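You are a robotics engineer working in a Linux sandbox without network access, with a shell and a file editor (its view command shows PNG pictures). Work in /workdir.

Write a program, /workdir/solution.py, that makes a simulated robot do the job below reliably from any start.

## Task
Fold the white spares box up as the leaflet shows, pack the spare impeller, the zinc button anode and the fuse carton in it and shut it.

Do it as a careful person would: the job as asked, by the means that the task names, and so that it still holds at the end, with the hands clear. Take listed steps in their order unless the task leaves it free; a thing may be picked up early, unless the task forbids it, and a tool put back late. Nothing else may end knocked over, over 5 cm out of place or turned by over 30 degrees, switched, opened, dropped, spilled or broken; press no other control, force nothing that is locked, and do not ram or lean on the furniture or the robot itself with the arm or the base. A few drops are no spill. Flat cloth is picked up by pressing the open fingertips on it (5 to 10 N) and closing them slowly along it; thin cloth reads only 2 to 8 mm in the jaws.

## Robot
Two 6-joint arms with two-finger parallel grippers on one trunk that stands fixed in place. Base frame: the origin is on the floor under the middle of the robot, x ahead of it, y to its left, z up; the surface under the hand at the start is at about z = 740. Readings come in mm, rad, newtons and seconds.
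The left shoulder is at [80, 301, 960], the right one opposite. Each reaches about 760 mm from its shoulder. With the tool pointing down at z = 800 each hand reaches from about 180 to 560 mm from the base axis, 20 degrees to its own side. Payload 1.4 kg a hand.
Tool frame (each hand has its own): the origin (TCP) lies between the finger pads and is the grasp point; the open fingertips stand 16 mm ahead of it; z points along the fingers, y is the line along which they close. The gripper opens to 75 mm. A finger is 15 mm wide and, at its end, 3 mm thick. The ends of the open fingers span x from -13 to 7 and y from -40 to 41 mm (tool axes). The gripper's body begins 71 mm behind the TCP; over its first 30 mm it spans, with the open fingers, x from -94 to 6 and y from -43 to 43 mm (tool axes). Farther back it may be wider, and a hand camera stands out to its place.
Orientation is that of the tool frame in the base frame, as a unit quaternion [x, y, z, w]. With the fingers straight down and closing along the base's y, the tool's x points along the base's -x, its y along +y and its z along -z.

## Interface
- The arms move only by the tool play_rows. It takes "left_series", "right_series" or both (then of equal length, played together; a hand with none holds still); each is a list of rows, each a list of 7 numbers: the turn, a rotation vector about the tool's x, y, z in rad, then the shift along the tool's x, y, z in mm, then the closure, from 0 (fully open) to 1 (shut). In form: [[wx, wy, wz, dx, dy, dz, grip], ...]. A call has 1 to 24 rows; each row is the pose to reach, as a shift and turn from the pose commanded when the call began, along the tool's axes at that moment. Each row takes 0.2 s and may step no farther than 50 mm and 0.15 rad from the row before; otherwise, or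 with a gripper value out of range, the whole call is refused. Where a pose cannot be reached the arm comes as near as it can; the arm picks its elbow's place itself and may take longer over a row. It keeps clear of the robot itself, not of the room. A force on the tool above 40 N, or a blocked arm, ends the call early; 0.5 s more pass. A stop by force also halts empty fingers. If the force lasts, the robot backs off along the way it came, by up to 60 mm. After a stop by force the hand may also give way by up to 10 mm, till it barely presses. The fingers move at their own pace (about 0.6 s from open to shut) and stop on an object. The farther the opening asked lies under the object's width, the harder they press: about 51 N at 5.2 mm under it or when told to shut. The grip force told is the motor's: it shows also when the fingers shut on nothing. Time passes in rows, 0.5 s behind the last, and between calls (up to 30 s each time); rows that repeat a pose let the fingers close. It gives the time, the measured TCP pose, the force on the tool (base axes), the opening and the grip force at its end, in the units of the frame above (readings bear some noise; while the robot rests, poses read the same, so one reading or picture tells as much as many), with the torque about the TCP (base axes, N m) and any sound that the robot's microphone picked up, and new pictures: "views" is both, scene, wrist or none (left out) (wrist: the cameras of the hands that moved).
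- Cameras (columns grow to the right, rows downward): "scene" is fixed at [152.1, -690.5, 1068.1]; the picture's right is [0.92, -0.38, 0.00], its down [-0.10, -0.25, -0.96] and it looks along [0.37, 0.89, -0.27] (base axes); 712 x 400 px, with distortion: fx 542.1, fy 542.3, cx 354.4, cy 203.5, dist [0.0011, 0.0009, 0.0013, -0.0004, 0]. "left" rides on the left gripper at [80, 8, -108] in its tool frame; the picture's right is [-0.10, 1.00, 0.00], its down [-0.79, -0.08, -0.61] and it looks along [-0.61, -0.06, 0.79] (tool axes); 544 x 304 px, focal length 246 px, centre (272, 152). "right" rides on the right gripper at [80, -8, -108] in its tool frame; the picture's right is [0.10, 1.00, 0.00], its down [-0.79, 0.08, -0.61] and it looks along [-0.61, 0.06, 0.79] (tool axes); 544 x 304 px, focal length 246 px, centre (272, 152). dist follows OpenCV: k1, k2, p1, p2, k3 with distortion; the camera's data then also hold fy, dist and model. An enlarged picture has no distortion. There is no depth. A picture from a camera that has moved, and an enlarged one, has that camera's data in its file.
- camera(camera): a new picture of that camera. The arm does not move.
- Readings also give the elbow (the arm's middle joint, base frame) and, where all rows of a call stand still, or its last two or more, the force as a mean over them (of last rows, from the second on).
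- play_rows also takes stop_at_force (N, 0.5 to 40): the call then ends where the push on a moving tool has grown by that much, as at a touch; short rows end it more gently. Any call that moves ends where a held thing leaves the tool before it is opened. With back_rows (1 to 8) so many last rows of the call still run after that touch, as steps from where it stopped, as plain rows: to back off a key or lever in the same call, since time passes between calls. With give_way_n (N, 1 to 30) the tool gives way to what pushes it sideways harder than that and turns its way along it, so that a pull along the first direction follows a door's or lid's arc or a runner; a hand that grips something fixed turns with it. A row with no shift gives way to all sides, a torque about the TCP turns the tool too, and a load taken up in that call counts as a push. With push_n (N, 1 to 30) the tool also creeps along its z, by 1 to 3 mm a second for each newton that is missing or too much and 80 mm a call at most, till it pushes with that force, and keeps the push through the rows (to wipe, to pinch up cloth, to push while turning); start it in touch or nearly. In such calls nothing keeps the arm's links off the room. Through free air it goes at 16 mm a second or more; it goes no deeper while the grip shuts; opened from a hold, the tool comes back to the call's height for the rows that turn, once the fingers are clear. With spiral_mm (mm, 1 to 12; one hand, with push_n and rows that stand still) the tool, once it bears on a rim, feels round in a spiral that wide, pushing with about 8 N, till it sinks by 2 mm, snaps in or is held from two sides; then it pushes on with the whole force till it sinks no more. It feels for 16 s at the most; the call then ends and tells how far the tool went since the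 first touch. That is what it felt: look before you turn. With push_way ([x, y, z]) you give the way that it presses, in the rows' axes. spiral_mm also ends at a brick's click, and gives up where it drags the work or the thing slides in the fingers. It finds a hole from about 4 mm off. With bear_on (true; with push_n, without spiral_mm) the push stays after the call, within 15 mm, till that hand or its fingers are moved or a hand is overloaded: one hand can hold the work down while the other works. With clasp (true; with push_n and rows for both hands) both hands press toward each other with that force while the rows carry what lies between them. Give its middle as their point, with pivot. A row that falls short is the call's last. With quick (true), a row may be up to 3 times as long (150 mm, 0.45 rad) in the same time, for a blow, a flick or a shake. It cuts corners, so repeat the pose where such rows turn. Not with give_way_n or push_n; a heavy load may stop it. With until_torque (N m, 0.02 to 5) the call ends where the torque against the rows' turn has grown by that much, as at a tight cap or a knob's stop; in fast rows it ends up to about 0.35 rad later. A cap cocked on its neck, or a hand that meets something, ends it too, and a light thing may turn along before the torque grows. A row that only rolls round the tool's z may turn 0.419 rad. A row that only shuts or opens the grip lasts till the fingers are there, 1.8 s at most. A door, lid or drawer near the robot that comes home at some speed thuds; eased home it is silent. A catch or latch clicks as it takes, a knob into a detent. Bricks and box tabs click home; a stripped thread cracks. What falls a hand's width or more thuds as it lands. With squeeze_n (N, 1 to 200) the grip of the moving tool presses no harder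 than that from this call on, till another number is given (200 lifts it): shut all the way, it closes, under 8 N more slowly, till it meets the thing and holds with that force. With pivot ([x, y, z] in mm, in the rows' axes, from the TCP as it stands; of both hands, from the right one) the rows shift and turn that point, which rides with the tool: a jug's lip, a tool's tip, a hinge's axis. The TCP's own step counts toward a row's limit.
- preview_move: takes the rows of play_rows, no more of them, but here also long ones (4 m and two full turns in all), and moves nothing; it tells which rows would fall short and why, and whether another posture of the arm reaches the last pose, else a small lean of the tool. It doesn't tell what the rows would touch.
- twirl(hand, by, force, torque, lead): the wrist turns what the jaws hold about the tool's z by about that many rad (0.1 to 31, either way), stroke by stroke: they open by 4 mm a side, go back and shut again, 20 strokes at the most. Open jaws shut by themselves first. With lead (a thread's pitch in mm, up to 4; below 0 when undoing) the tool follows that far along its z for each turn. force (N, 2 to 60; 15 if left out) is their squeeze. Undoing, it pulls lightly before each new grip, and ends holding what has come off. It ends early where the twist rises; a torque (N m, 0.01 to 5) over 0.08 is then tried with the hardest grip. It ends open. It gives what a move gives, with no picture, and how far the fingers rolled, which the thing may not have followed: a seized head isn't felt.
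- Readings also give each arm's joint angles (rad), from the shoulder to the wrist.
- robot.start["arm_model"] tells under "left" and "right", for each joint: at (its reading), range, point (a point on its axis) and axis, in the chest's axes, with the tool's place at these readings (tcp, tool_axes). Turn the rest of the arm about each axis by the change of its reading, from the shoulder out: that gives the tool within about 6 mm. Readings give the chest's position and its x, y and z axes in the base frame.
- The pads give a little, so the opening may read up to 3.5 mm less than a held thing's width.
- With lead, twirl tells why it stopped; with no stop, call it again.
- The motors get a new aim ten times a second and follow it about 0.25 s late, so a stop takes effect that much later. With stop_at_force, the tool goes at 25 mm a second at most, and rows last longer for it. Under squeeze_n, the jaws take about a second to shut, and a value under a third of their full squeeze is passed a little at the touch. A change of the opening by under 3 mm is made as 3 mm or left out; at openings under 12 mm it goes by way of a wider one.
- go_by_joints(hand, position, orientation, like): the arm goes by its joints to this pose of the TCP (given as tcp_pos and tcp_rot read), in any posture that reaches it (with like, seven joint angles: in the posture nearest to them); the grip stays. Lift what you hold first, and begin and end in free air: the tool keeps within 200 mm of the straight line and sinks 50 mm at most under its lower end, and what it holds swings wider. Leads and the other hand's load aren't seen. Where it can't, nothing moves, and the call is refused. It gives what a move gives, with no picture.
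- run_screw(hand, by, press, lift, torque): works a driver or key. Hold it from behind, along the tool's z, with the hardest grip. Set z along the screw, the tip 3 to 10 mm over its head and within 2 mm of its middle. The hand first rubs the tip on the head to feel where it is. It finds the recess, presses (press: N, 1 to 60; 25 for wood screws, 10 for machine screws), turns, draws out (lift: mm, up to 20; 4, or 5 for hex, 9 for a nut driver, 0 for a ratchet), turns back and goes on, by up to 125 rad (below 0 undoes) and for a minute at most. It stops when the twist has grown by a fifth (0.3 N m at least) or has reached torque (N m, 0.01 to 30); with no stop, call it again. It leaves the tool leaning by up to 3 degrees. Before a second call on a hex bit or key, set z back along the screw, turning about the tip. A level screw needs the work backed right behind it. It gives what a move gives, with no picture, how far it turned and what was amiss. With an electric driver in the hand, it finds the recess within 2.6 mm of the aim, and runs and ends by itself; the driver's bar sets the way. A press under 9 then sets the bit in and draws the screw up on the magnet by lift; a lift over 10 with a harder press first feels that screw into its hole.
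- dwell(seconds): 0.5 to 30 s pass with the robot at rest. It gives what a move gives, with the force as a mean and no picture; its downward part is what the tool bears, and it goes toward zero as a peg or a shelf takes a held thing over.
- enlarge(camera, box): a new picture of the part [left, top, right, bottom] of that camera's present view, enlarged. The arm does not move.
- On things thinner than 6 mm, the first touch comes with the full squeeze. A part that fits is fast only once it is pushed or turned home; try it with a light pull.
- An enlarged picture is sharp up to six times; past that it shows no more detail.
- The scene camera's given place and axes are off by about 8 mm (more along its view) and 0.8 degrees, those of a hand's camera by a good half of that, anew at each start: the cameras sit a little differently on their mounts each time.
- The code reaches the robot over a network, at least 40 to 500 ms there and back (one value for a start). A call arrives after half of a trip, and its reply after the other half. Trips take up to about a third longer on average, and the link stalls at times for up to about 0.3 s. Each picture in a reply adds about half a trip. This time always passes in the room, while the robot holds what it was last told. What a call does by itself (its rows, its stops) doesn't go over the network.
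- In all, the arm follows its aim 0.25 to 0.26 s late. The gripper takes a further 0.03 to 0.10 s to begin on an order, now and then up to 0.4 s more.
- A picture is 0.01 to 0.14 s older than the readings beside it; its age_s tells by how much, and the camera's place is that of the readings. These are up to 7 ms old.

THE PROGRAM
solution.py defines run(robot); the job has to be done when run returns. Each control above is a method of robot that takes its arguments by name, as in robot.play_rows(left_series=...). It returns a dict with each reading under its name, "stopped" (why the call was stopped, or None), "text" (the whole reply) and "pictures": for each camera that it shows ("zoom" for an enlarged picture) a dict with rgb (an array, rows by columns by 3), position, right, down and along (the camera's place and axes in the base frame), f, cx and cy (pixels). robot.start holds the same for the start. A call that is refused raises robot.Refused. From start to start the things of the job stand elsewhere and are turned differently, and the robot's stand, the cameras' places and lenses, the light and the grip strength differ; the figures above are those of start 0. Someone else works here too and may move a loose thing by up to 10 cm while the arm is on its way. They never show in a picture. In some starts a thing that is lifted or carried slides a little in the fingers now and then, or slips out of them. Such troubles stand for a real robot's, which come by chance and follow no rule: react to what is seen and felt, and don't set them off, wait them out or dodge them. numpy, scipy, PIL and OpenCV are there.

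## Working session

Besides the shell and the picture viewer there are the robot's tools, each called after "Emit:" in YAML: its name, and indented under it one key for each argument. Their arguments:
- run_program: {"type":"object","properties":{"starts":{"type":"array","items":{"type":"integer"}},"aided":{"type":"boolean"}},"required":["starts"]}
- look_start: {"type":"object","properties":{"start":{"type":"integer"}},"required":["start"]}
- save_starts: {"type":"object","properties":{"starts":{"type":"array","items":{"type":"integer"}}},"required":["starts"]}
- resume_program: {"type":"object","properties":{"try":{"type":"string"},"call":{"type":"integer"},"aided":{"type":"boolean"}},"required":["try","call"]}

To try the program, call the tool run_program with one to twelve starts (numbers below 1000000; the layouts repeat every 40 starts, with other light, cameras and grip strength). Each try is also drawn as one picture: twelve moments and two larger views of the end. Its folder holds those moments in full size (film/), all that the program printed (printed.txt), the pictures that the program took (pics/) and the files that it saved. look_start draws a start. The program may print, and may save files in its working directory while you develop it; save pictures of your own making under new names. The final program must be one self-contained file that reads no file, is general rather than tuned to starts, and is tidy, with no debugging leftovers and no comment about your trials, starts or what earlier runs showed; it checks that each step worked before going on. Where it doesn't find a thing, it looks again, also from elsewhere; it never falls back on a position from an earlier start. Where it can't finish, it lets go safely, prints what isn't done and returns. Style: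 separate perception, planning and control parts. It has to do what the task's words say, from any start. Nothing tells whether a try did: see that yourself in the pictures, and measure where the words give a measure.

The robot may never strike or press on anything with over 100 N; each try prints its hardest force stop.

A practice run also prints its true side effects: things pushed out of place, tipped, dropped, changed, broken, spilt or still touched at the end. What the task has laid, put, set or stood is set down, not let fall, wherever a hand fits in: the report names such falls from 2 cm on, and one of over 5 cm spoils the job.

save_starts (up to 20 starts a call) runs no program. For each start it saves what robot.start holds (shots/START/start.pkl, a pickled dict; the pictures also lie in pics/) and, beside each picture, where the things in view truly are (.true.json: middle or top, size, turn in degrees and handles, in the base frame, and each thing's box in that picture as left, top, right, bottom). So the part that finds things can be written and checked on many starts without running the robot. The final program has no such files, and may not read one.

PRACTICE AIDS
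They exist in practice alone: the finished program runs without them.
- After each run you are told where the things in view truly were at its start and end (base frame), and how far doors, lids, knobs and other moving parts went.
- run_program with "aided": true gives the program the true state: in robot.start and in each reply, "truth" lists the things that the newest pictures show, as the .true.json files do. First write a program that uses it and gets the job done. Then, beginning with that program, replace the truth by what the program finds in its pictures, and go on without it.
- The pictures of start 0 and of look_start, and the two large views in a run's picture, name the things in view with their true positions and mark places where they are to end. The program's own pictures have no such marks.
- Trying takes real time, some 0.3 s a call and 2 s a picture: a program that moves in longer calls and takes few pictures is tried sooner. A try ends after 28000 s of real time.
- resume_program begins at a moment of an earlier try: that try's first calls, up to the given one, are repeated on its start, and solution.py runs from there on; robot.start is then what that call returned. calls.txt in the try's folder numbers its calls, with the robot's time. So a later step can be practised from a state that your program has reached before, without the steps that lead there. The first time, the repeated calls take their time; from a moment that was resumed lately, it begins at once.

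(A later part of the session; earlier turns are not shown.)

```bash
cd /workdir; cat src/e_planc.py src/d_seec.py
```

```text
# ----- The order of the steps, and where the box has to lie for them ----------

# holder: the arguments of hold_floor, or None for a grip on the front wall; plan(box, earlier tries) gives a script.
Step = collections.namedtuple("Step", "what site holder plan least")


def procedure(box):
    """The leaflet's steps; each is done when the creases have at least these angles."""
    front, lid, signs = box.front_hand, box.lid_hand, (box.far, -box.far)
    steps = [Step("raise the sides", "tray", (lid, 35, 35, 22), lambda box, again, s=s: raise_side(box, s, 4 + again),
                  {"side" + ends(s): 35}) for s in signs]
    steps += [Step("raise the sides", "tray", (lid, 55, 41, 22), lambda box, again, s=s: press_side(box, s),
                   {"side" + ends(s): 81}) for s in signs]
    steps += [Step(f"fold the {end} ears in", "tray", (holder, 115, 35, 18),
                   lambda box, again, end=end, s=s: fold_ear(box, end, s, 34 + 8 * again), {f"{end} ear{ends(s)}": 70})
              for end, holder in (("front", lid), ("back", front)) for s in signs]
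    steps += [Step("raise the front wall", "tray", (lid, 58, 41, 22), lambda box, again: raise_front(box, 7 + again), {"front": 25}),
              Step("lock the inner wall", "tray", (lid, 58, 41, 22), lambda box, again: roll_over(box), {"top": 80, "inner": 80}),
              Step("raise the back wall and the lid", "lid", None, lambda box, again: raise_lid(box), {"back": 24})]
    steps += [Step("fold the wings", "wing" + ends(s), None, lambda box, again, s=s: fold_wing(box, s), {"wing" + ends(s): 80})
              for s in signs[::-1]]
    return steps + [Step("fold the flap", "flap", None, lambda box, again: fold_flap(box), {"flap": 55})]


def holding(box, holder):
    return hold_front(box) if holder is None else hold_floor(box, *holder)


class Site:
    """Rates the places of the box for a group of scripts, by the room (mm) that the tightest pose leaves."""

    AMPLE = 24.0

    def __init__(self, box, models):
        self.box, self.models, self.poses, self.body = box, models, [], np.zeros((0, 3))

    def add(self, rehearsal, script):
        back = inverse(rehearsal.place)
        for hand, T, width in script.poses():
            if not self.poses or np.max(gap(back @ T, self.poses[-1][1])) > 8:
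                self.poses.append((hand, back @ T, width))
        self.body = np.vstack([self.body, *box_hulls(np.eye(4), rehearsal.angles)])

    def rate(self, place, to_beat=-np.inf):
        box = self.box
        floor = carry(place, [(*corner, 0) for corner in PANELS["floor"][3]])
        worst = min(self.AMPLE, 0.5 * (box.table.inset(floor).min() + 45), leaflet_distance(box.leaflet, carry(place, self.body)).min())
        for k, (hand, T, width) in enumerate(self.poses):
            if worst <= to_beat:
                self.poses.insert(0, self.poses.pop(max(k - 1, 0)))
                break
            room = box.clearances(hand, place @ T, width, {})
            worst = min(worst, 4 * (np.degrees(self.models[hand].joints_for(place @ T)[1]) - 1.5), room["beam"], room["leaflet"])
        return worst

    def choose(self, near):
        """Settle on the best place; of equally good ones, on the nearest to this one."""
        side, square = np.sign(near[0, 0]), 90 - 90 * np.sign(near[0, 0])
        grid = [on_table(x, -side * y, square + yaw) for x in range(330, 471, 14) for y in range(-80, 181, 20) for yaw in range(-24, 25, 6)]
        self.place, self.score = near, -np.inf

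        def consider(places):
            for place in places:
                score = self.rate(place, self.score + 0.3)
                if score > self.score + 0.3:
                    self.place, self.score = place, score

        consider(sorted(grid, key=lambda place: np.dot(gap(place, near), (1, 3))))
        for step in (8, 4, 4, 2):
            consider([on_table(*(np.r_[self.place[:2, 3], yaw_of(self.place)] + step * np.array(move) * (1, 1, 0.4)))
                      for move in itertools.product((0, -1, 1), repeat=3)])
        return self.place

    def will_do(self, place, earlier_tries):
        return self.rate(place) > min(self.score - 3, 6) - 1.5 * earlier_tries

    def footprint(self):
        """The points near the table that the box and the hands take up."""
        points = np.vstack([self.body, *(carry(T, np.vstack(hand_points(width))[::5]) for _, T, width in self.poses)])
        return carry(self.place, points[points[:, 2] < 40])


def plan_sites(box, models):
    """Rehearse the whole job and find a place for each group of steps."""
    rehearsal = copy.copy(box)
    rehearsal.angles, sites = dict(box.angles), collections.defaultdict(lambda: Site(box, models))

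    def rehearse(site, script):
        sites[site].add(rehearsal, script)
        rehearsal.angles.update(script.result)

    for step in procedure(box):
        rehearse(step.site, holding(rehearsal, step.holder))
        rehearse(step.site, step.plan(rehearsal, 0))
        if "inner" in step.least:
            rehearse(step.site, press_wall_top(rehearsal))
    for plan in (stop_in_front, bring_lid_over, tuck_flap):
        rehearse("shut", plan(rehearsal))
    place = box.place
    for site in sites.values():
        place = site.choose(place)
    return dict(sites)


def pitched(azimuth, pitch):
    """A tool pointing down, with its camera toward the azimuth and its top leant that way."""
    return turn(Z, azimuth) @ turn(Y, pitch) @ axes(-Z, X)


def slack(box, model, T, width, other=None, touching=()):
    """The least room that a pose near the table leaves, beyond the margins."""
    room = np.degrees(model.joints_for(T)[1])
    if room < 2:
        return 4 * (room - 2) - 20
    panels = {name: P for name, P in panel_poses(box.place, box.angles).items() if name not in touching}
    found = box.clearances(model.hand, T, width, panels, other)
    return min(4 * (room - 2), *(c + 8 * (name in panels or name == "spares") for name, c in found.items() if name != "table"))


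def drag(box, models, target, force=12.0):
    """Scripts in which both hands press on flat card and slide it toward the target, and where it should get to."""
    spots = {box.front_hand: (("front", 103), ("inner", 160), ("floor", 45)), box.lid_hand: (("lid", -205), ("back", -103), ("floor", -45))}
    flat = [name for name, P in panel_poses(box.place, box.angles).items() if P[2, 2] > 0.998]
    travel = np.linalg.norm(carry(target, BLANK_RIM[0]) - carry(box.place, BLANK_RIM[0]), axis=1).max()

    def press(hand, part, others):
        """The hand's poses along the way, if there are any."""
        options = itertools.product(range(3), (0, -55, 55), (0, 15, 28, 40), (0, 45, -45, 90, -90))
        for k, u, pitch, azimuth in sorted(options, key=lambda o: np.abs(o) @ (20, 0.2, 0.5, 0.1)):
            panel, v = spots[hand][k]
            point = carry(inverse(box.place), box.spot(u, v, CARD))
            points = np.array([carry(blend(box.place, target, s), point) for s in np.linspace(0, part, 4 + int(part * travel / 6))])
            rot = pitched(azimuth_of(arm_base(hand) - points.mean(0)) + azimuth, pitch)
            way = [placed(rot, (6 * (pitch > 0), 0, 16), p) for p in points]
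            if panel in flat and box.table.inset(points).min() > 15 and all(
                    slack(box, models[hand], way[i], 0, others and (others[i], 0), flat) > 0 for i in (0, -1, len(way) // 2)):
                return way
        return None

    for part in min(1.15, 230 / travel) * np.array([1, 0.6, 0.3]):
        first = press(box.front_hand, part, None)
        second = first and press(box.lid_hand, part, first)
        if second:
            scripts = Script(box.front_hand), Script(box.lid_hand)
            for script, way in zip(scripts, (first, second)):
                script.reach(shifted(way[0], 12 * Z), SHUT, 15)
            for aims, step, insist in (
                    (lambda way: [way[0], Aim(way[0], -force * Z)], 5, False),
                    (lambda way: [Aim(B, force * (0.35 * unit(B[:3, 3] - A[:3, 3] + 1e-3 * Z) - Z)) for A, B in zip(way, way[1:])], 9, True),
                    (lambda way: [Aim(way[-1], -force * Z)] * 2 + [way[-1], shifted(way[-1], 25 * Z)], 8, False)):
                scripts[1].move(aims(second), step, aims(first), insist=insist)
            return scripts, blend(box.place, target, 0.87 * part)
    raise Trouble("the hands cannot get at the card to slide it")


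# ----- Carrying the spares ------------------------------------------------------

HOVER = 65.0
Transfer = collections.namedtuple("Transfer", "hand take put place")


def grasp_pose(at, azimuth, pitch):
    """The fingers on either side of a spare that stands at this point, just clear of what it stands on."""
    T = placed(pitched(azimuth, pitch), (-3, 0, 8), at + 12 * Z)
    return shifted(T, (at[2] + 4 - carry(T, FINGER)[:, 2].min()) * Z)


def plan_transfer(box, models, name, place, target, along=None, hands=HANDS):
    """The easiest way to carry a spare to a point, with the hand's camera along a given line if need be; or None."""
    found = []
    for hand, pitch in itertools.product(hands, (0, 10, 20, 30, 41)):
        def easiest(at, azimuths, width):
            rated = []
            for azimuth, cost in azimuths:
                T = grasp_pose(at, azimuth, pitch)
                room = min(slack(box, models[hand], shifted(T, up * Z), width, touching=["floor"]) for up in (0, HOVER))
                if room > 0:
                    rated.append((cost - 3 * min(room, 6), azimuth))
            return min(rated, default=None)

        def any_way(at):
            return [(azimuth_of(arm_base(hand) - at) + a, 0.1 * abs(a)) for a in (0, 25, -25, 50, -50, 75, -75, 100, -100)]

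        def lined_up(yaw, skews):
            return [(yaw + flip + a, abs(a)) for flip in (0, 180) for a in skews]

        at = place[:3, 3]
        take = easiest(at, lined_up(yaw_of(place), (0, 12, -12, 24, -24)) if name == "carton" else any_way(at), OPENING)
        put = take and easiest(target, any_way(target) if along is None else
                               lined_up(azimuth_of(along), [0] if name == "carton" else (0, 20, -20)), SPARES[name].width + 10)
        if put:
            found.append((0.5 * pitch + take[0] + put[0], Transfer(hand, grasp_pose(at, take[1], pitch), grasp_pose(target, put[1], pitch),
                                                                   pose(turn(Z, put[1]), target))))
    return min(found, key=lambda f: f[0])[1] if found else None


def free_spots(box, bench, name, place, taken):
    """Bare points of the table, out of the way of the taken points and in easy reach, the handiest first."""
    radius, bare = SPARES[name].radius, (bench.share("table") > 0.5) | on_blank(carry(inverse(bench.blank), bench.points), 12)
    for other, at in {**box.spares, name: place}.items():
        bare |= spare_distance(other, at, bench.points.reshape(-1, 3)).reshape(bare.shape) < 25
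    bare = cv2.blur(bare.astype(np.float32), (2 * int(radius / bench.CELL) + 3,) * 2) > 0.85
    points = bench.points[::4, ::4][bare[::4, ::4]]
    points = points[(box.table.inset(points) > radius + 10) & (leaflet_distance(box.leaflet, points) > radius + 25)]
    room = cdist(points[:, :2], taken[:, :2]).min(1) - radius - 25
    for at in box.spares.values():
        room = np.minimum(room, np.linalg.norm(points - at[:3, 3], axis=1) - radius - 85)
    reach = np.min([np.linalg.norm(points - arm_base(hand) * (1, 1, 0) - TABLE * Z, axis=1) for hand in HANDS], 0)
    cost = (np.maximum(np.abs(reach - 380) - 80, 0) + 0.2 * np.linalg.norm(points - place[:3, 3], axis=1)
            - np.minimum(room, 40) - np.minimum(box.table.inset(points) - radius, 50))
    return points[room > 0][np.argsort(cost[room > 0])]


GOOD_FIT = 1.5  # pixels
CAMERA_DOUBT = np.r_[0.8, 0.8, 1.0, np.radians([0.25] * 3)]  # how far a calibrated camera's pose may be off


def nudged(picture, x):
    picture = copy.copy(picture)
    picture.pose = picture.pose @ nudge(x)
    return picture


class BoxShape:
    """The box at a place and with these creases, as a camera would see it."""

    FACES = [np.array([[(*corner, z) for corner in panel[3]] for z in (0, CARD)]) for panel in PANELS.values()]

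    def __init__(self, place, angles):
        self.place, self.angles = place, angles
        self.poses = np.array(list(panel_poses(place, angles).values()))
        P = self.poses[EDGES.panel]
        self.corners = EDGES.corners @ P[:, :3, :3].transpose(0, 2, 1) + P[:, None, :3, 3]
        self.normals, self.middles = np.einsum("nij,nj->ni", P[:, :3, :3], EDGES.normal), self.corners.mean(1)

    def changed(self, names, steps):
        """The shape after steps in x, y, yaw and the named creases."""
        place = on_table(*(np.r_[self.place[:2, 3], yaw_of(self.place)] + steps[:3]))
        return BoxShape(place, {**self.angles, **{name: self.angles[name] + float(step) for name, step in zip(names, steps[3:])}})

    def in_sight(self, eye):
        """Which pieces of edge no panel hides from the eye."""
        points, seen = np.vstack([self.middles + 0.8 * self.normals, eye]), np.ones(len(self.middles), bool)
        for name, P in zip(PANELS, self.poses):
            local = (points - P[:3, 3]) @ P[:3, :3] - CARD / 2 * Z
            way = local[-1] - local[:-1]
            part = -local[:-1, 2] / (way[:, 2] + 1e-9)
            seen &= (part < 0.003) | (part > 1) | (beside(name, local[:-1] + part[:, None] * way) > 0)
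        return seen

    def drawn(self, picture, fine=3):
        """For each pixel, the parts of it that show what is behind the box, and cut edges."""
        def corners(points):
            return np.round(16 * ((np.clip(picture.project(points)[0], -2000, 2000) + 0.5) * fine - 0.5)).astype(np.int32)

        eye, image = picture.pose[:3, 3], np.full((*picture.size[::-1] * fine, 2), (255, 0), np.uint8)
        for faces, P in zip(self.FACES, self.poses):
            for face in corners(carry(P, faces)):
                cv2.fillPoly(image, [face], (0, 0), shift=4)
        shown = EDGES.cut & (((eye - self.middles) * self.normals).sum(1) > 0) & self.in_sight(eye)
        for quad in corners(self.corners[shown]):
            cv2.fillConvexPoly(image, quad, (0, 255), shift=4)
        image = cv2.resize(image, tuple(picture.size), interpolation=cv2.INTER_AREA).astype(np.float32) / 255
        return image[..., 0], image[..., 1]

    def expected(self, picture, behind, fine=3):
        """How brown each pixel should be."""
        rest, cut = self.drawn(picture, fine)
        return rest * behind + cut * np.maximum(0.7, cv2.dilate(rest * behind, np.ones((5, 5), np.uint8)))

    def knowledge(self, picture, others):
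        """How sharply a picture would tell this shape from each of the others (an information matrix)."""
        edges = cv2.morphologyEx(self.expected(picture, 1 - picture.blind, 1), cv2.MORPH_GRADIENT, np.ones((5, 5), np.uint8))
        pixels = picture.project(self.middles)[0]
        good = picture.clear(self.middles) & self.in_sight(picture.pose[:3, 3]) & (sample(edges, pixels) > 0.5)
        along = np.diff(picture.project(self.corners[:, :2])[0], axis=1)[:, 0]
        across = along[:, ::-1] * (1, -1) / np.sqrt(40 * np.linalg.norm(along, axis=1, keepdims=True) + 1e-6)
        moved = [picture.project(other.middles)[0] for other in others] + [nudged(picture, x).project(self.middles)[0] for x in np.diag(CAMERA_DOUBT)]
        J, n = ((np.array(moved) - pixels) * across).sum(-1)[:, good], len(others)
        H = J @ J.T
        return H[:n, :n] - H[:n, n:] @ np.linalg.solve(H[n:, n:] + np.eye(6), H[n:, :n])


class Doubt:
    """How unsure pictures leave the box's place and the creases that matter, in units of what will do."""

    def __init__(self, shape, subject, pictures):
        names = list(subject) + [name for name in CREASES if name not in subject and abs(shape.angles[name]) > 3]
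        self.spread = np.r_[6, 6, 2, [12 if name in subject else 3 for name in names]]
        self.enough = np.r_[1.6, 1.6, 0.6, [3.0] * len(subject)]
        self.shape, self.others = shape, [shape.changed(names, step) for step in np.diag(self.spread / 10)]
        self.known = np.eye(len(self.spread)) + sum(100 * shape.knowledge(picture, self.others) for picture in pictures)

    def left(self, another=None):
        known = self.known if another is None else self.known + 100 * self.shape.knowledge(another, self.others)
        return (self.spread * np.sqrt(np.diag(np.linalg.inv(known))))[:len(self.enough)] / self.enough


class BoxFit:
    """Fits the box's place and creases to pictures, by drawing it and comparing."""

    def __init__(self, pictures, shape):
        self.pictures, self.first, self.shape = list(pictures), shape, shape
        self.behind = [np.where(p.blind > 0, p.classes["brown"], 1) for p in pictures]
        self.errors = np.zeros((len(pictures), 6))

    def difference(self, k, shape, blur, error=0):
        picture, skip = nudged(self.pictures[k], (self.errors[k] + error) * CAMERA_DOUBT), max(1, int(blur))
        difference = (shape.expected(picture, self.behind[k], 3 if blur < 3 else 1) - picture.classes["brown"]) * (picture.hidden == 0)
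        return skip * cv2.GaussianBlur(difference, (0, 0), blur)[::skip, ::skip].ravel()

    def cost(self, shape, blur=2.0):
        return sum(float(np.square(self.difference(k, shape, blur)).sum()) for k in range(len(self.pictures)))

    def refine(self, doubt, blurs):
        """Gauss-Newton steps on ever sharper pictures; doubt tells how unsure each free crease is."""
        names, spread, n = list(doubt), np.r_[25, 25, 8, list(doubt.values())], 3 + len(doubt)
        for blur in blurs:
            steps = np.r_[0.5, 0.5, 0.15, [0.7] * len(names)] * blur
            pairs = [(self.shape.changed(names, step), self.shape.changed(names, -step)) for step in np.diag(steps)]
            g = np.r_[np.r_[0, 0, 0, [self.shape.angles[name] - self.first.angles[name] for name in names]] / spread, self.errors.ravel()]
            H, weight = np.eye(len(g)), 0.2 * blur / max(1, blur / 2) ** 2
            for k in range(len(self.pictures)):
                J = [(self.difference(k, a, blur) - self.difference(k, b, blur)) * size for (a, b), size in zip(pairs, spread / steps / 2)]
                J += [(self.difference(k, self.shape, blur, e) - self.difference(k, self.shape, blur, -e)) / 2 for e in np.eye(6 * (blur < 3))]
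                J, own = np.array(J), np.r_[:n, n + 6 * k:len(J) + 6 * k]
                H[np.ix_(own, own)] += weight * J @ J.T
                g[own] += weight * J @ self.difference(k, self.shape, blur)
            x = -np.linalg.solve(H, g)
            self.shape, self.errors = self.shape.changed(names, spread * x[:n]), self.errors + x[n:].reshape(-1, 6)

    def choose(self, options, blur):
        """Take on the best of these sets of creases; one far from what was expected has to fit clearly better."""
        def rating(shape):
            away = max(abs(shape.angles[name] - self.first.angles[name]) for name in CREASES)
            return self.cost(shape, blur) * blur + min(away, 30.0)

        self.shape = min([self.shape] + [BoxShape(self.shape.place, {**self.shape.angles, **option}) for option in options], key=rating)

    def misfit(self):
        """How far (pixels) the edges in the pictures lie from the drawn ones, on average."""
        off = length = 0.0
        for k, picture in enumerate(self.pictures):
            edges = cv2.morphologyEx(self.shape.expected(picture, 1.0 - picture.blind), cv2.MORPH_GRADIENT, np.ones((3, 3), np.uint8))
            edges[cv2.dilate(picture.blind, np.ones((5, 5), np.uint8)) > 0] = 0
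            near = cv2.dilate(edges, np.ones((15, 15), np.uint8)) > 0.5
            off, length = off + np.abs(self.difference(k, self.shape, 1))[near.ravel()].sum(), length + edges.sum() / 2
        return (off + 300) / (length + 30)

    def evidence(self, angles):
        """How much worse the pictures would fit with these other creases."""
        return self.cost(BoxShape(self.shape.place, {**self.shape.angles, **angles})) - self.cost(self.shape)


def shifted_box(picture, place, angles):
    """Where the box's outline covers the card best, if it has been pushed away from this place."""
    cell, half, eye = 5.0, 100, picture.pose[:3, 3]
    grid = np.stack(np.meshgrid(*[np.arange(-half, half + 1) * cell] * 2, indexing="ij"), -1)
    points = np.dstack([grid, np.zeros(grid.shape[:2])]) + place[:3, 3]
    pixels, shown = picture.project(points)[0], picture.shows(points)
    card, table = (sample(picture.classes[name].astype(np.float32), pixels) for name in ("neutral", "table"))
    unhidden, open_ground = (shown & (sample(mask, pixels) == 0) for mask in (picture.hidden, picture.blind))
    body = np.zeros(grid.shape[:2], np.uint8)
    for hull in box_hulls(place, angles):
        cast = eye + (hull - eye) * ((eye[2] - TABLE) / np.maximum(eye[2] - hull[:, 2:], 20))
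        cv2.fillConvexPoly(body, cv2.convexHull(np.round((cast - place[:3, 3])[:, 1::-1] / cell + half).astype(np.int32)), 1)
    ring = cv2.dilate(body, np.ones((9, 9), np.uint8)) - body
    found = []
    for yaw in range(-40, 41, 5):
        M = cv2.getRotationMatrix2D((half, half), yaw, 1)
        score = sum(cv2.filter2D(image.astype(np.float32), -1, cv2.warpAffine(kernel.astype(np.float32), M, body.shape),
                                 borderType=cv2.BORDER_CONSTANT) for image, kernel in
                    ((card * open_ground - 2 * table * unhidden, body), ((table - card) * open_ground, ring)))
        score[np.linalg.norm(grid, axis=-1) > 160] = -np.inf
        i = np.unravel_index(score.argmax(), score.shape)
        found.append((float(score[i]) - abs(yaw), *(place[:2, 3] + grid[i]), yaw_of(place) + yaw))
    return on_table(*max(found)[1:])


def locate_box(pictures, place, angles, before):
    """Fit the box; a crease that has been worked may be at its expected angle, at the one before, or near them."""
    worked = [name for name in CREASES if angles[name] != before[name]]
    doubt = {name: 20.0 if name in worked else 3.0 for name in CREASES if name in worked or abs(angles[name]) > 3}
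    fits = []
    for pushed in (False, True):
        fit = BoxFit(pictures, BoxShape(shifted_box(pictures[0], place, angles) if pushed else place, angles))
        if worked:
            fit.choose([{name: before[name] + s * (angles[name] - before[name]) for name in worked} for s in np.linspace(0, 0.8, 5)], 6)
        fit.refine({}, (9, 7, 5, 4, 3))
        for name in worked:
            low, high = sorted((angles[name], before[name]))
            fit.choose([{name: angle} for angle in np.arange(max(low - 20, -15), high + 25, 5.0)], 3)
        fit.refine(doubt, (3, 2, 2))
        fits.append(fit)
        if fit.misfit() < GOOD_FIT:
            break
    return min(fits, key=lambda fit: fit.cost(fit.shape))
```

```bash
cd /workdir; cat src/e_plan.py; cat runs/059_start35/log.txt | cut -c1-260 | tail -40
```

```text
# =============================================================================
# Planning
# =============================================================================

BEAM = (np.array([-100.0, -440.0, 795.0]), np.array([165.0, 440.0, 860.0]))

PARK = {hand: np.array([SIDE[hand] * 0.9, 0.0, 1.6, 1.4, 0.0, 0.0]) for hand in HANDS}


def make_finger():
    points = []
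    for z in (16, 12, 8, 3, -3, -10, -17, -24, -32, -40, -48, -58):
        far = np.interp(-z, [-16, 0, 21, 32, 41, 47], [-6, -19, -40, -56, -75, -95])
        thick = np.interp(-z, [-16, 10, 50], [3, 6, 22.5])
        points += [(x, y, z) for x in np.linspace(far, 6.5, int((6.5 - far) / 9) + 2) for y in (0, thick)]
    return np.array(points)


FINGER = make_finger()
PALM_PARTS = [box_surface((-95, -44, -100), (7, 44, -60), 14), box_surface((-76, -32, -190), (-12, 32, -100), 22),
              box_surface((66, -21, -129), (94, 21, -101), 14), box_surface((-12, -8, -135), (66, 8, -115), 16)]
PALM = np.vstack(PALM_PARTS)


def hand_points(width):
    """Points on the fingers and on the rest of the hand, in the tool's axes."""
    finger = FINGER + (0, width / 2, 0)
    return np.vstack([finger, finger * (1, -1, 1)]), PALM


# Balls that fill the arm: (link, distance along it, distance off it on the outside of the bend, radius).
ARM_BALLS = np.array([(0, 87, 0, 50), (0, 140, 0, 45), (0, 200, 0, 45), (0, 263, 0, 60), (1, 60, 20, 40), (1, 105, 26, 36), (1, 150, 26, 36),
                      (1, 200, 16, 42), (1, 254, 0, 51), (2, 35, -6, 41), (2, 75, 7, 38), (2, 72, 40, 36), (2, 72, 66, 37)])


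def arm_balls(hand, T):
    """Centres and radii of the balls that fill the arm behind the hand."""
    q = solve_arm(hand, T)[0]
    joints, link = arm_chain(hand, q)[0], ARM_BALLS[:, 0]
    along = np.diff(joints, axis=0) / np.array([[UPPER_ARM], [FOREARM], [WRIST]])
    off = np.cross(along, (-np.sin(q[0]), np.cos(q[0]), 0))
    return joints[link] + ARM_BALLS[:, 1:2] * along[link] + ARM_BALLS[:, 2:3] * off[link], ARM_BALLS[:, 3]


def robot_hulls(hands, camera):
    """Point sets whose hulls cover what a camera can see of the robot."""
    ball = box_surface((-1, -1, -1), (1, 1, 1), 1)
    ball /= np.linalg.norm(ball, axis=1)[:, None]
    hulls = [box_surface(*BEAM, 40)]
    for hand, (T, width) in hands.items():
        finger = FINGER + (0, width / 2, 0)
        parts = [part * (1, side, 1) for side in (1, -1) for part in (finger[finger[:, 2] >= -10], finger[finger[:, 2] <= -10])]
        parts.append(box_surface((-95, -width / 2 - 27, -80), (4, width / 2 + 27, -52), 14))
        hulls += [carry(T, part) for part in parts + PALM_PARTS[:1 if hand == camera else 4]]
        if hand != camera:
            balls = [arm_base(hand) - 100 * Z + 60 * ball] + [centre + (radius + 8) * ball for centre, radius in zip(*arm_balls(hand, T))]
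            hulls += [np.vstack(pair) for pair in zip(balls, balls[1:])]
    return hulls


def hands_apart(poses, widths):
    """The least distance between the two arms."""
    clouds = []
    for hand in HANDS:
        points = carry(poses[hand], np.vstack(hand_points(widths[hand]))[::3])
        centres, radii = arm_balls(hand, poses[hand])
        clouds.append((np.vstack([points, centres]), np.r_[np.zeros(len(points)), radii]))
    (a, ra), (b, rb) = clouds
    return float((cdist(a, b) - ra[:, None] - rb).min())


MARGIN = {"beam": 24.0, "table": 10.0, "leaflet": 18.0, "spares": 10.0, "arm": 40.0}


def spare_distance(name, place, points):
    points, hull = carry(inverse(place), points), SPARES[name].hull
    if name == "carton":
        return box_distance(points, hull.min(0), hull.max(0))
    return np.maximum(np.linalg.norm(points[:, :2], axis=1) - SPARES[name].radius, points[:, 2] - hull[:, 2].max())


def placed(rot, tool_point, at):
    return pose(rot, at - rot @ np.asarray(tool_point, float))


def backed(T, by):
    return shifted(T, -by * T[:3, 2])


def ends(sign):
    return "+" if sign > 0 else "-"


class Layout:
    """Where the box and the things around it are, and the poses that follow from that."""

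    def __init__(self, place):
        self.angles, self.leaflet, self.table = dict.fromkeys(CREASES, 0.0), None, None
        self.spares, self.load = {}, dict.fromkeys(HANDS, np.zeros((0, 3)))
        self.set_place(place)

    def set_place(self, place):
        """u points away from the robot across the box, v from the lid to the front wall."""
        self.place, self.far = place, int(np.sign(place[0, 0]))
        self.u, self.v = self.far * place[:3, 0], -place[:3, 1]
        self.front_hand, self.lid_hand = HANDS if self.v[1] > 0 else HANDS[::-1]

    def spot(self, u, v, z):
        return self.place[:3, 3] + u * self.u + v * self.v + z * Z

    def tilt(self, camera, lean_u=0.0, lean_v=0.0):
        """A tool pointing down with its camera to that side, its top then leant along u and v."""
        return turn(np.cross(Z, self.v), lean_v) @ turn(np.cross(Z, self.u), lean_u) @ axes(-Z, camera)

    def panel(self, name, **changes):
        return panel_poses(self.place, {**self.angles, **changes})[name]

    def clearances(self, hand, T, width, panels, other=None):
        """How far an arm keeps from each obstacle, beyond the margin that it needs."""
        points = carry(T, np.vstack([*hand_points(width), self.load[hand]]))
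        centres, radii = arm_balls(hand, T)
        points, radii = np.vstack([points, centres]), np.r_[np.zeros(len(points)), radii]
        found = {"beam": box_distance(points, *BEAM), "table": points[:, 2] - TABLE}
        if self.leaflet is not None:
            found["leaflet"] = leaflet_distance(self.leaflet, points)
        if self.spares:
            found["spares"] = np.min([spare_distance(name, place, points) for name, place in self.spares.items()], 0)
        found.update({name: panel_distance(name, P, points) for name, P in panels.items()})
        out = {name: float((d - radii).min()) - MARGIN.get(name, 10.0) for name, d in found.items()}
        if other is not None:
            out["arm"] = hands_apart({hand: T, opposite(hand): other[0]}, {hand: width, opposite(hand): other[1]}) - MARGIN["arm"]
        return out

    def route(self, model, start, goal, width, other):
        """Joint angles to pass through from start to goal, as clear of everything as the two ends allow."""
        panels = panel_poses(self.place, self.angles)
        tools = [model.tool(q) for q in (start, goal)]
        at_ends = [self.clearances(model.hand, T, width, panels, other) for T in tools]
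        known = {}

        def leg(a, b):
            key = a.tobytes() + b.tobytes()
            if key not in known:
                worst = 0.0
                for q in np.linspace(a, b, 3 + int(np.abs(b - a).max() / 0.07))[1:]:
                    T = model.tool(q)
                    away = [0.15 * gap(T, end)[0] for end in tools]
                    for name, c in self.clearances(model.hand, T, width, panels, other).items():
                        worst = min(worst, c - min(0.0, *(e[name] + d - 2 for e, d in zip(at_ends, away))))
                known[key] = worst
            return known[key]

        def stops(T):
            poses = [backed(T, 50), shifted(T, 60 * Z), shifted(backed(T, 40), 60 * Z), shifted(T, 120 * Z)]
            return [[]] + [[q] for q, room in map(model.joints_for, poses) if room > 0]

        def cost(way):
            return sum(np.abs(b - a).max() + 0.2 for a, b in zip(way, way[1:]))

        chance = np.random.default_rng(0)
        middles = [np.clip((start + goal) / 2 + chance.normal([0, -0.25, -0.1, 0, 0, 0], 0.3), JOINT_LOW + 0.05, JOINT_HIGH - 0.05)
                   for _ in range(12)]
        ways = [[start, *a, *m, *b, goal] for a in stops(tools[0]) for b in stops(tools[1])
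                for m in [[]] + [[q] for q in middles + [PARK[model.hand]]]]
        best, best_score = None, -np.inf
        for way in sorted(ways, key=cost):
            score = 0.0
            for a, b in zip(way, way[1:]):
                score = min(score, leg(a, b)) if score > best_score else score
            if score > best_score:
                best, best_score = way, score
            if best_score >= 0:
                break
        self.tight = best_score
        return best[1:]

    def blank_views(self, model, seed):
        """Joint angles, varied in every joint, from which the hand's camera looks at the flat blank."""
        chance, other = np.random.default_rng(seed), opposite(model.hand)
        parked = forward(other, PARK[other]), OPENING
        for _ in range(6000):
            at = carry(self.place, chance.uniform((-90, -170, 70), (70, 270, 160)))
            azimuth = azimuth_of(at - arm_base(model.hand))
            pitch, lean, roll = chance.uniform((-50, -35, -100), (20, 35, 100))
            T = pose(turn(Z, azimuth) @ turn(Y, pitch) @ turn(X, lean) @ turn(Z, roll) @ DOWN, at)
            camera = T @ model.mount
            if camera[2, 2] > -0.6 or camera[2, 3] < TABLE + 150:
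                continue
            x, y, _ = carry(inverse(self.place), camera[:3, 3] + camera[:3, 2] * (TABLE - camera[2, 3]) / camera[2, 2])
            q, room = model.joints_for(T)
            if abs(x) < 90 and -110 < y < 240 and room > 0.12:
                if min(self.clearances(model.hand, T, OPENING, {}, parked).values()) > 35:
                    yield q

    def viewpoint(self, model, target, other, distance, pitch, azimuth, lean, aside=0.0):
        """Joint angles at which the hand's camera has the target in view, if the arm has room there."""
        rot = turn(Z, azimuth_of(arm_base(model.hand) - target) + azimuth) @ turn(Y, pitch) @ turn(X, lean) @ axes(-Z, X)
        T = placed(rot, carry(model.mount, distance * unit((aside, -0.15, 1))), target)
        q, room = model.joints_for(T)
        if room > 0.05:
            room = self.clearances(model.hand, T, OPENING, panel_poses(self.place, self.angles), other)
            if min(room.values()) > 8 and room["arm"] > 18:
                return q
        return None

    def plain_view(self, model, target, distance, other):
        """The steepest and plainest viewpoint, or None."""
        options = itertools.product((-40, -25, -10, 5, 20), (0, 30, -30, 60, -60, 90, -90), (0, 18, -18))
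        views = (self.viewpoint(model, target, other, distance, *option)
                 for option in sorted(options, key=lambda o: abs(o[0] + 28) + 0.4 * abs(o[1]) + abs(o[2])))
        return next((q for q in views if q is not None), None)

    def blind(self, picture):
        """The pixels where the table cannot show, the box and the spares aside."""
        return picture.hidden | picture.covered([leaflet_hull(self.leaflet)], 3) | (1 - picture.covered([self.table.hull], 0))

    def behind_spares(self, picture):
        return picture.covered([carry(at, SPARES[name].hull) for name, at in self.spares.items()], 8)

    def box_view(self, model, hands, subject, pictures):
        """Joint angles from which the hand's camera would add most to what these pictures tell of the box."""
        hand, hulls = model.hand, dict(zip(PANELS, box_hulls(self.place, self.angles)))
        doubt = Doubt(BoxShape(self.place, self.angles), subject, pictures)
        middle, chance, views = hulls["floor"].mean(0) + 15 * Z, np.random.default_rng(len(pictures)), []
        aim = np.vstack([hulls[name] for name in subject or PANELS]).mean(0) - middle
        for k in range(3000):
            q = self.viewpoint(model, middle + chance.uniform(0, 0.7) * aim, hands[opposite(hand)],
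                               *chance.uniform((200, -45, -110, -30, -0.4), (290 + k / 30, 20, 110, 30, 0.4)))
            if q is not None and all(p.camera != hand or np.abs(p.joints - q).max() > 0.4 for p in pictures):
                views.append(q)
            if len(views) == 45:
                break

        def rating(q):
            picture = copy.copy(model.lens)
            picture.pose = model.tool(q) @ model.camera_mount()
            picture.hidden = picture.covered(robot_hulls({**hands, hand: (model.tool(q), OPENING)}, hand), 4)
            picture.blind = self.blind(picture) | self.behind_spares(picture)
            return np.square(doubt.left(picture)).sum()

        return min(views, key=rating, default=None)
  sites tray (400,40,180.0)=24 | lid (358,0,180.0)=24 | wing+ (456,120,180.0)=24 | wing- (456,120,162.0)=24 | flap (456,120,-174.0)=24 | shut (442,100,-174.0)=24
STAGE 19 shut the box call 528 clock 1489 10:02:28
    peek 536  (455,119,-173.9) b=29.4 lid=3.7  l:d[-6  2  0] f[ 0  0 -1] w32.1 r:d[-1  2  7] f[ 0  0 -6] w74.8
    peek 538  (455,121,-174.5) b=29.0 lid=3.7  l:d[-6  1 -2] f[ 0  0 -7] w8.6 r:d[-1  2  7] f[ 0  0 -6] w74.8
  script hold_front 528-538 w8.6
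   hold reads [1.1 0.6 7.4] -> [1.1 0.6 7.4] push [ 0.  0. -8.]
    peek 540  (446,107,-173.9) b=28.7 lid=3.6  l:d[-3  5 -1] f[ 0  0 -6] w8.6 r:d[-1  2  7] f[ 0  0 -6] w74.8
  look 543 r1 (443,105,-173.0) mis 1.21 d0.8  [3s] err(2.5,0.9,0.9) w+:85/89
    peek 545  (446,107,-173.9) b=28.7 lid=3.6 w+=88.7  l:d[-3  3  3] f[0 0 1] w25.7 r:d[3 4 5] f[ 2  2 -4] w74.8
  look 550 r2 (446,106,-173.9) mis 0.54 d0.6 b=29 lid=3 flap=74 [6s] err(-0.2,1.0,0.1) b:29/29 lid:3/4 flap:74/73 w-:86/90
    peek 556  (446,107,-173.9) b=28.7 lid=3.6 flap=72.7 w+=88.7 w-=89.6  l:d[ 1 -1  0] f[ 0 -1  0] w0.0 r:d[2 1 8] f[ 0  1 -2] w74.8
    peek 558  (446,107,-173.9) b=28.7 lid=3.6 flap=72.7 w+=88.7 w-=89.6  l:d[ 0  3 -2] f[ 0 -2 -7] w0.0 r:d[2 1 8] f[ 0  1 -2] w74.8
  script stop_in_front 550-558 w0.0
    peek 564  (446,107,-173.9) lid=3.6 flap=72.7 w+=88.7 w-=89.6  l:d[ 0  3 -2] f[ 0 -1 -7] w0.0 r:d[3 0 4] f[ 0  1 -1] w0.0
    peek 567  (446,107,-174.0) lid=17.0 flap=72.6 w+=88.7 w-=89.6  l:d[ 0  3 -2] f[ 0 -1 -7] w0.0 r:d[3 0 8] f[-1  2 -1] w0.0
    peek 569  (446,106,-174.0) b=90.5 lid=57.6 flap=72.4 w+=88.7 w-=89.6  l:d[-1  3 -3] f[ 0 -1 -7] w0.0 r:d[1 0 5] f[-1  0 -3] w0.0
  script bring_lid_over 558-569 w0.0
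    peek 571  (446,106,-173.9) b=90.5 lid=58.6 flap=72.4 w+=88.7 w-=89.6  l:d[1 0 1] f[ 0 -1  0] w0.0 r:d[1 0 6] f[-1  1 -3] w0.0
    peek 573  (446,106,-173.9) b=90.4 lid=60.9 flap=87.5 w+=88.7 w-=89.6  l:d[ 0 -1  0] f[ 0 -2 -1] w0.0 r:d[1 1 1] f[-1  2 -2] w0.0
    peek 575  (446,106,-173.8) b=89.4 lid=62.9 flap=100.5 w+=88.7 w-=89.6  l:d[ 1 -2  0] f[ 0 -2 -1] w0.0 r:d[1 1 2] f[ 0  3 -2] w0.0
    peek 577  (446,106,-173.9) b=86.9 lid=69.4 flap=112.3 w+=88.7 w-=89.6  l:d[ 1 -3  2] f[ 0 -3 -1] w0.0 r:d[0 1 3] f[ 0  3 -2] w0.0
    peek 579  (446,106,-174.0) b=85.9 lid=75.6 flap=112.3 w+=88.7 w-=89.6  l:d[ 1 -4  3] f[ 0 -2  1] w0.0 r:d[0 0 4] f[-1  2 -2] w0.0
    peek 581  (446,106,-174.0) b=86.7 lid=79.6 flap=111.4 w+=88.7 w-=89.5  l:d[ 2 -7  2] f[ 0 -2  1] w0.0 r:d[0 1 6] f[-1  2 -3] w0.0
    peek 583  (446,106,-173.8) b=86.7 lid=82.0 flap=93.1 w+=88.7 w-=89.4  l:d[2 2 1] f[0 0 2] w0.0 r:d[1 1 4] f[-1  1 -3] w0.0
  script tuck_flap 569-583 w0.0
    peek 585  (446,106,-173.9) b=87.9 lid=94.7 flap=85.1 w+=88.7 w-=89.2  l:d[2 1 1] f[0 1 2] w0.0 r:d[ 0 -2 -3] f[ 0  2 -5] w0.0
    peek 588  (446,106,-174.0) b=87.8 lid=94.8 flap=85.0 w+=88.7 w-=89.2  l:d[3 2 2] f[0 0 2] w0.0 r:d[ 4  0 10] f[ 0  2 -1] w0.0
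  look 603 l4 (445,107,-174.0) mis 0.71 d0.5 lid=91 flap=90 [19s] err(0.3,-1.4,-0.2) lid:91/95 flap:90/85
  saved 19 603
  PRINT ALL DONE 603
ALL DONE f=89 top=89 in=94 b=89 lid=91 flap=90 s+=90 fE+=87 bE+=88 w+=89 s-=91 fE-=88 bE-=87 w-=86 TRUE f=90 top=88 in=91 b=88 lid=95 flap=85 s+=90 fE+=90 bE+=90 w+=89 s-=90 fE-=90 bE-=90 w-=89
```

```bash
cd /workdir; cat runs/058_start35/log.txt | cut -c1-200 | sed -n '/STAGE 10/,/STAGE 19/p'
```

```text
STAGE 10 raise the front wall call 284 clock 766 09:32:48
  script hold_floor 285-292 w0.0
   hold reads [ 1.1  1.6 18.9] -> [ 1.1  1.6 18.9] push [  0.   0. -22.]
  look 294 l1 (396,37,178.5) mis 0.71 d0.8 f=0 [2s] err(3.3,1.4,-0.3) f:0/0
  script raise_front 294-304 w40.0
  look 306 l1 (397,38,178.7) mis 0.77 d0.8 f=40 [2s] err(2.2,0.3,-0.0) f:40/38
  saved 10 306
STAGE 11 lock the inner wall call 306 clock 816 09:33:20
  script roll_over 306-313 w27.8
  script squeeze_wall 313-316 w17.8
   TEXT 317 stopped in row 4 (left hand): the held thing left the tool; the commanded pose is now the measured one
   TEXT 318 stopped in row 1 (left hand): the held thing left the tool; the commanded pose is now the measured one
  script squeeze_wall 316-321 w18.6
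  script squeeze_wall 321-324 w18.6
   TEXT 325 stopped in row 4 (left hand): the held thing left the tool; the commanded pose is now the measured one
  script squeeze_wall 324-328 w18.6
   TEXT 329 stopped in row 12 (right hand): the force on the tool passed its limit at 40 N 
  script push_inner_wall 328-329 w32.4
  PRINT A try failed, as stopped in row 12 (right hand): the force on the tool passed its limit at 40 N (the readings are from after the stop); the commanded pose is now the measured one
  look 347 l4 (397,51,178.0) mis 0.53 d1.8 f=91 top=81 in=99 [17s] err(1.0,-0.7,-0.1) f:91/90 top:81/79 in:99/100 fE-:86/90
  script hold_floor 347-353 w0.0
   hold reads [ 2.3  0.4 20.8] -> [ 2.3  0.4 20.8] push [  0.   0. -22.]
  look 361 l4 (397,49,177.7) mis 0.59 d3.4 top=81 in=99 [14s] err(1.5,0.8,-0.4) top:81/79 in:99/100
  script roll_over 361-369 w29.4
   TEXT 370 heard: click, click
  script squeeze_wall 369-372 w18.6
  look 377 l2 (398,50,178.0) mis 0.70 d0.6  [5s] err(-0.2,-0.3,-0.0) top:85/80
  script press_wall_top 377-383 w0.0
  look 391 l4 (398,49,177.7) mis 0.91 d2.2 top=92 in=97 [16s] err(-0.0,0.9,-0.3) top:92/90 in:97/90
  saved 11 391
STAGE 12 raise the back wall and the lid call 391 clock 1084 09:36:37
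  script hold_front 392-399 w8.6
   hold reads [-0.5  1.7  7.8] -> [-0.5  1.7  7.8] push [ 0.  0. -8.]
  look 402 r1 (354,2,179.4) mis 0.61 d0.9  [2s] err(1.8,-0.7,-0.1) in:97/91
  script raise_lid 402-414 w30.0
  look 416 r1 (352,0,179.1) mis 0.73 d0.9 b=37 [2s] err(1.0,-0.4,-0.3) in:97/91 b:37/40 fE+:86/90 fE-:86/90
  saved 12 416
STAGE 13 fold the wings call 416 clock 1164 09:37:39
  look 421 r1 (452,116,178.6) mis 0.69 d1.0  [2s] err(2.2,-0.3,-0.2) top:93/90 in:97/91 lid:8/4 fE+:85/90 fE-:86/90
  script fold_wing 421-430 w22.1
  look 433 r1 (453,116,178.7) mis 0.67 d1.0 w+=90 [2s] err(1.8,-0.6,0.3) in:97/91 fE+:85/90 w+:90/89 fE-:86/90
  saved 13 433
STAGE 14 fold the wings call 433 clock 1233 09:38:32
  look 438 r1 (458,120,162.7) mis 1.00 d0.9  [2s] err(1.6,0.2,-0.0) top:93/90 in:97/91 fE+:85/90 fE-:86/90
  script fold_wing 438-448 w22.1
  look 452 r2 (459,121,162.5) mis 1.23 d0.6 w-=89 [5s] err(0.8,-1.5,0.1) top:93/90 in:97/91 flap:0/-5 fE+:85/90 fE-:86/90 w-:89/90
  saved 14 452
STAGE 15 fold the flap call 452 clock 1302 09:39:27
  look 457 r1 (455,120,-173.9) mis 0.81 d0.9  [2s] err(0.7,0.7,0.1) top:94/90 in:97/91 fE+:85/90 fE-:86/90
  script fold_flap 457-466 w26.2
  look 468 r1 (454,119,-174.1) mis 0.66 d0.9 flap=74 [2s] err(0.7,0.3,0.1) in:97/91 flap:74/73 fE+:85/90 fE-:86/90
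  saved 15 468
STAGE 16 pack the impeller call 468 clock 1363 09:40:18
  spares 471 l impeller(310,357,0.0) err[0.2 2.1]
  spares 477 l impeller(310,357,0.0) err[0.2 2.1]
  grasp impeller 481 ('left', '(307,356,-167.2)', 0, '->', '(413,145,95.9)', 47.5)
  look 489 l1 (454,120,-174.2) mis 0.92 d0.8  [2s] err(1.0,-1.5,-0.3) in:96/90
  saved 16 489
STAGE 17 pack the anode call 489 clock 1408 09:40:42
  spares 491 l anode(467,360,0.0) err[-1.8  2.5]
  spares 496 l anode(468,359,0.0) err[-0.8  1. ]
  grasp anode 500 ('left', '(465,359,-171.8)', 0, '->', '(489,154,95.8)', 47.2)
  look 508 l1 (454,121,-174.2) mis 0.99 d1.0  [2s] err(1.5,-1.7,-0.3) in:95/90
  saved 17 508
STAGE 18 pack the carton call 508 clock 1444 09:41:00
  spares 510 r carton(448,-500,151.5) err[-2.1 -0.6]
  spares 516 r carton(451,-502,151.5) err[ 0.9 -2.1]
  grasp carton 520 ('right', '(446,-499,151.5)', 20, '->', '(451,89,-174.2)', 44.8)
  look 528 r1 (453,120,-174.4) mis 0.93 d0.8  [2s] err(1.8,-1.4,-0.5) 
  saved 18 528
STAGE 19 shut the box call 528 clock 1489 09:41:20
```

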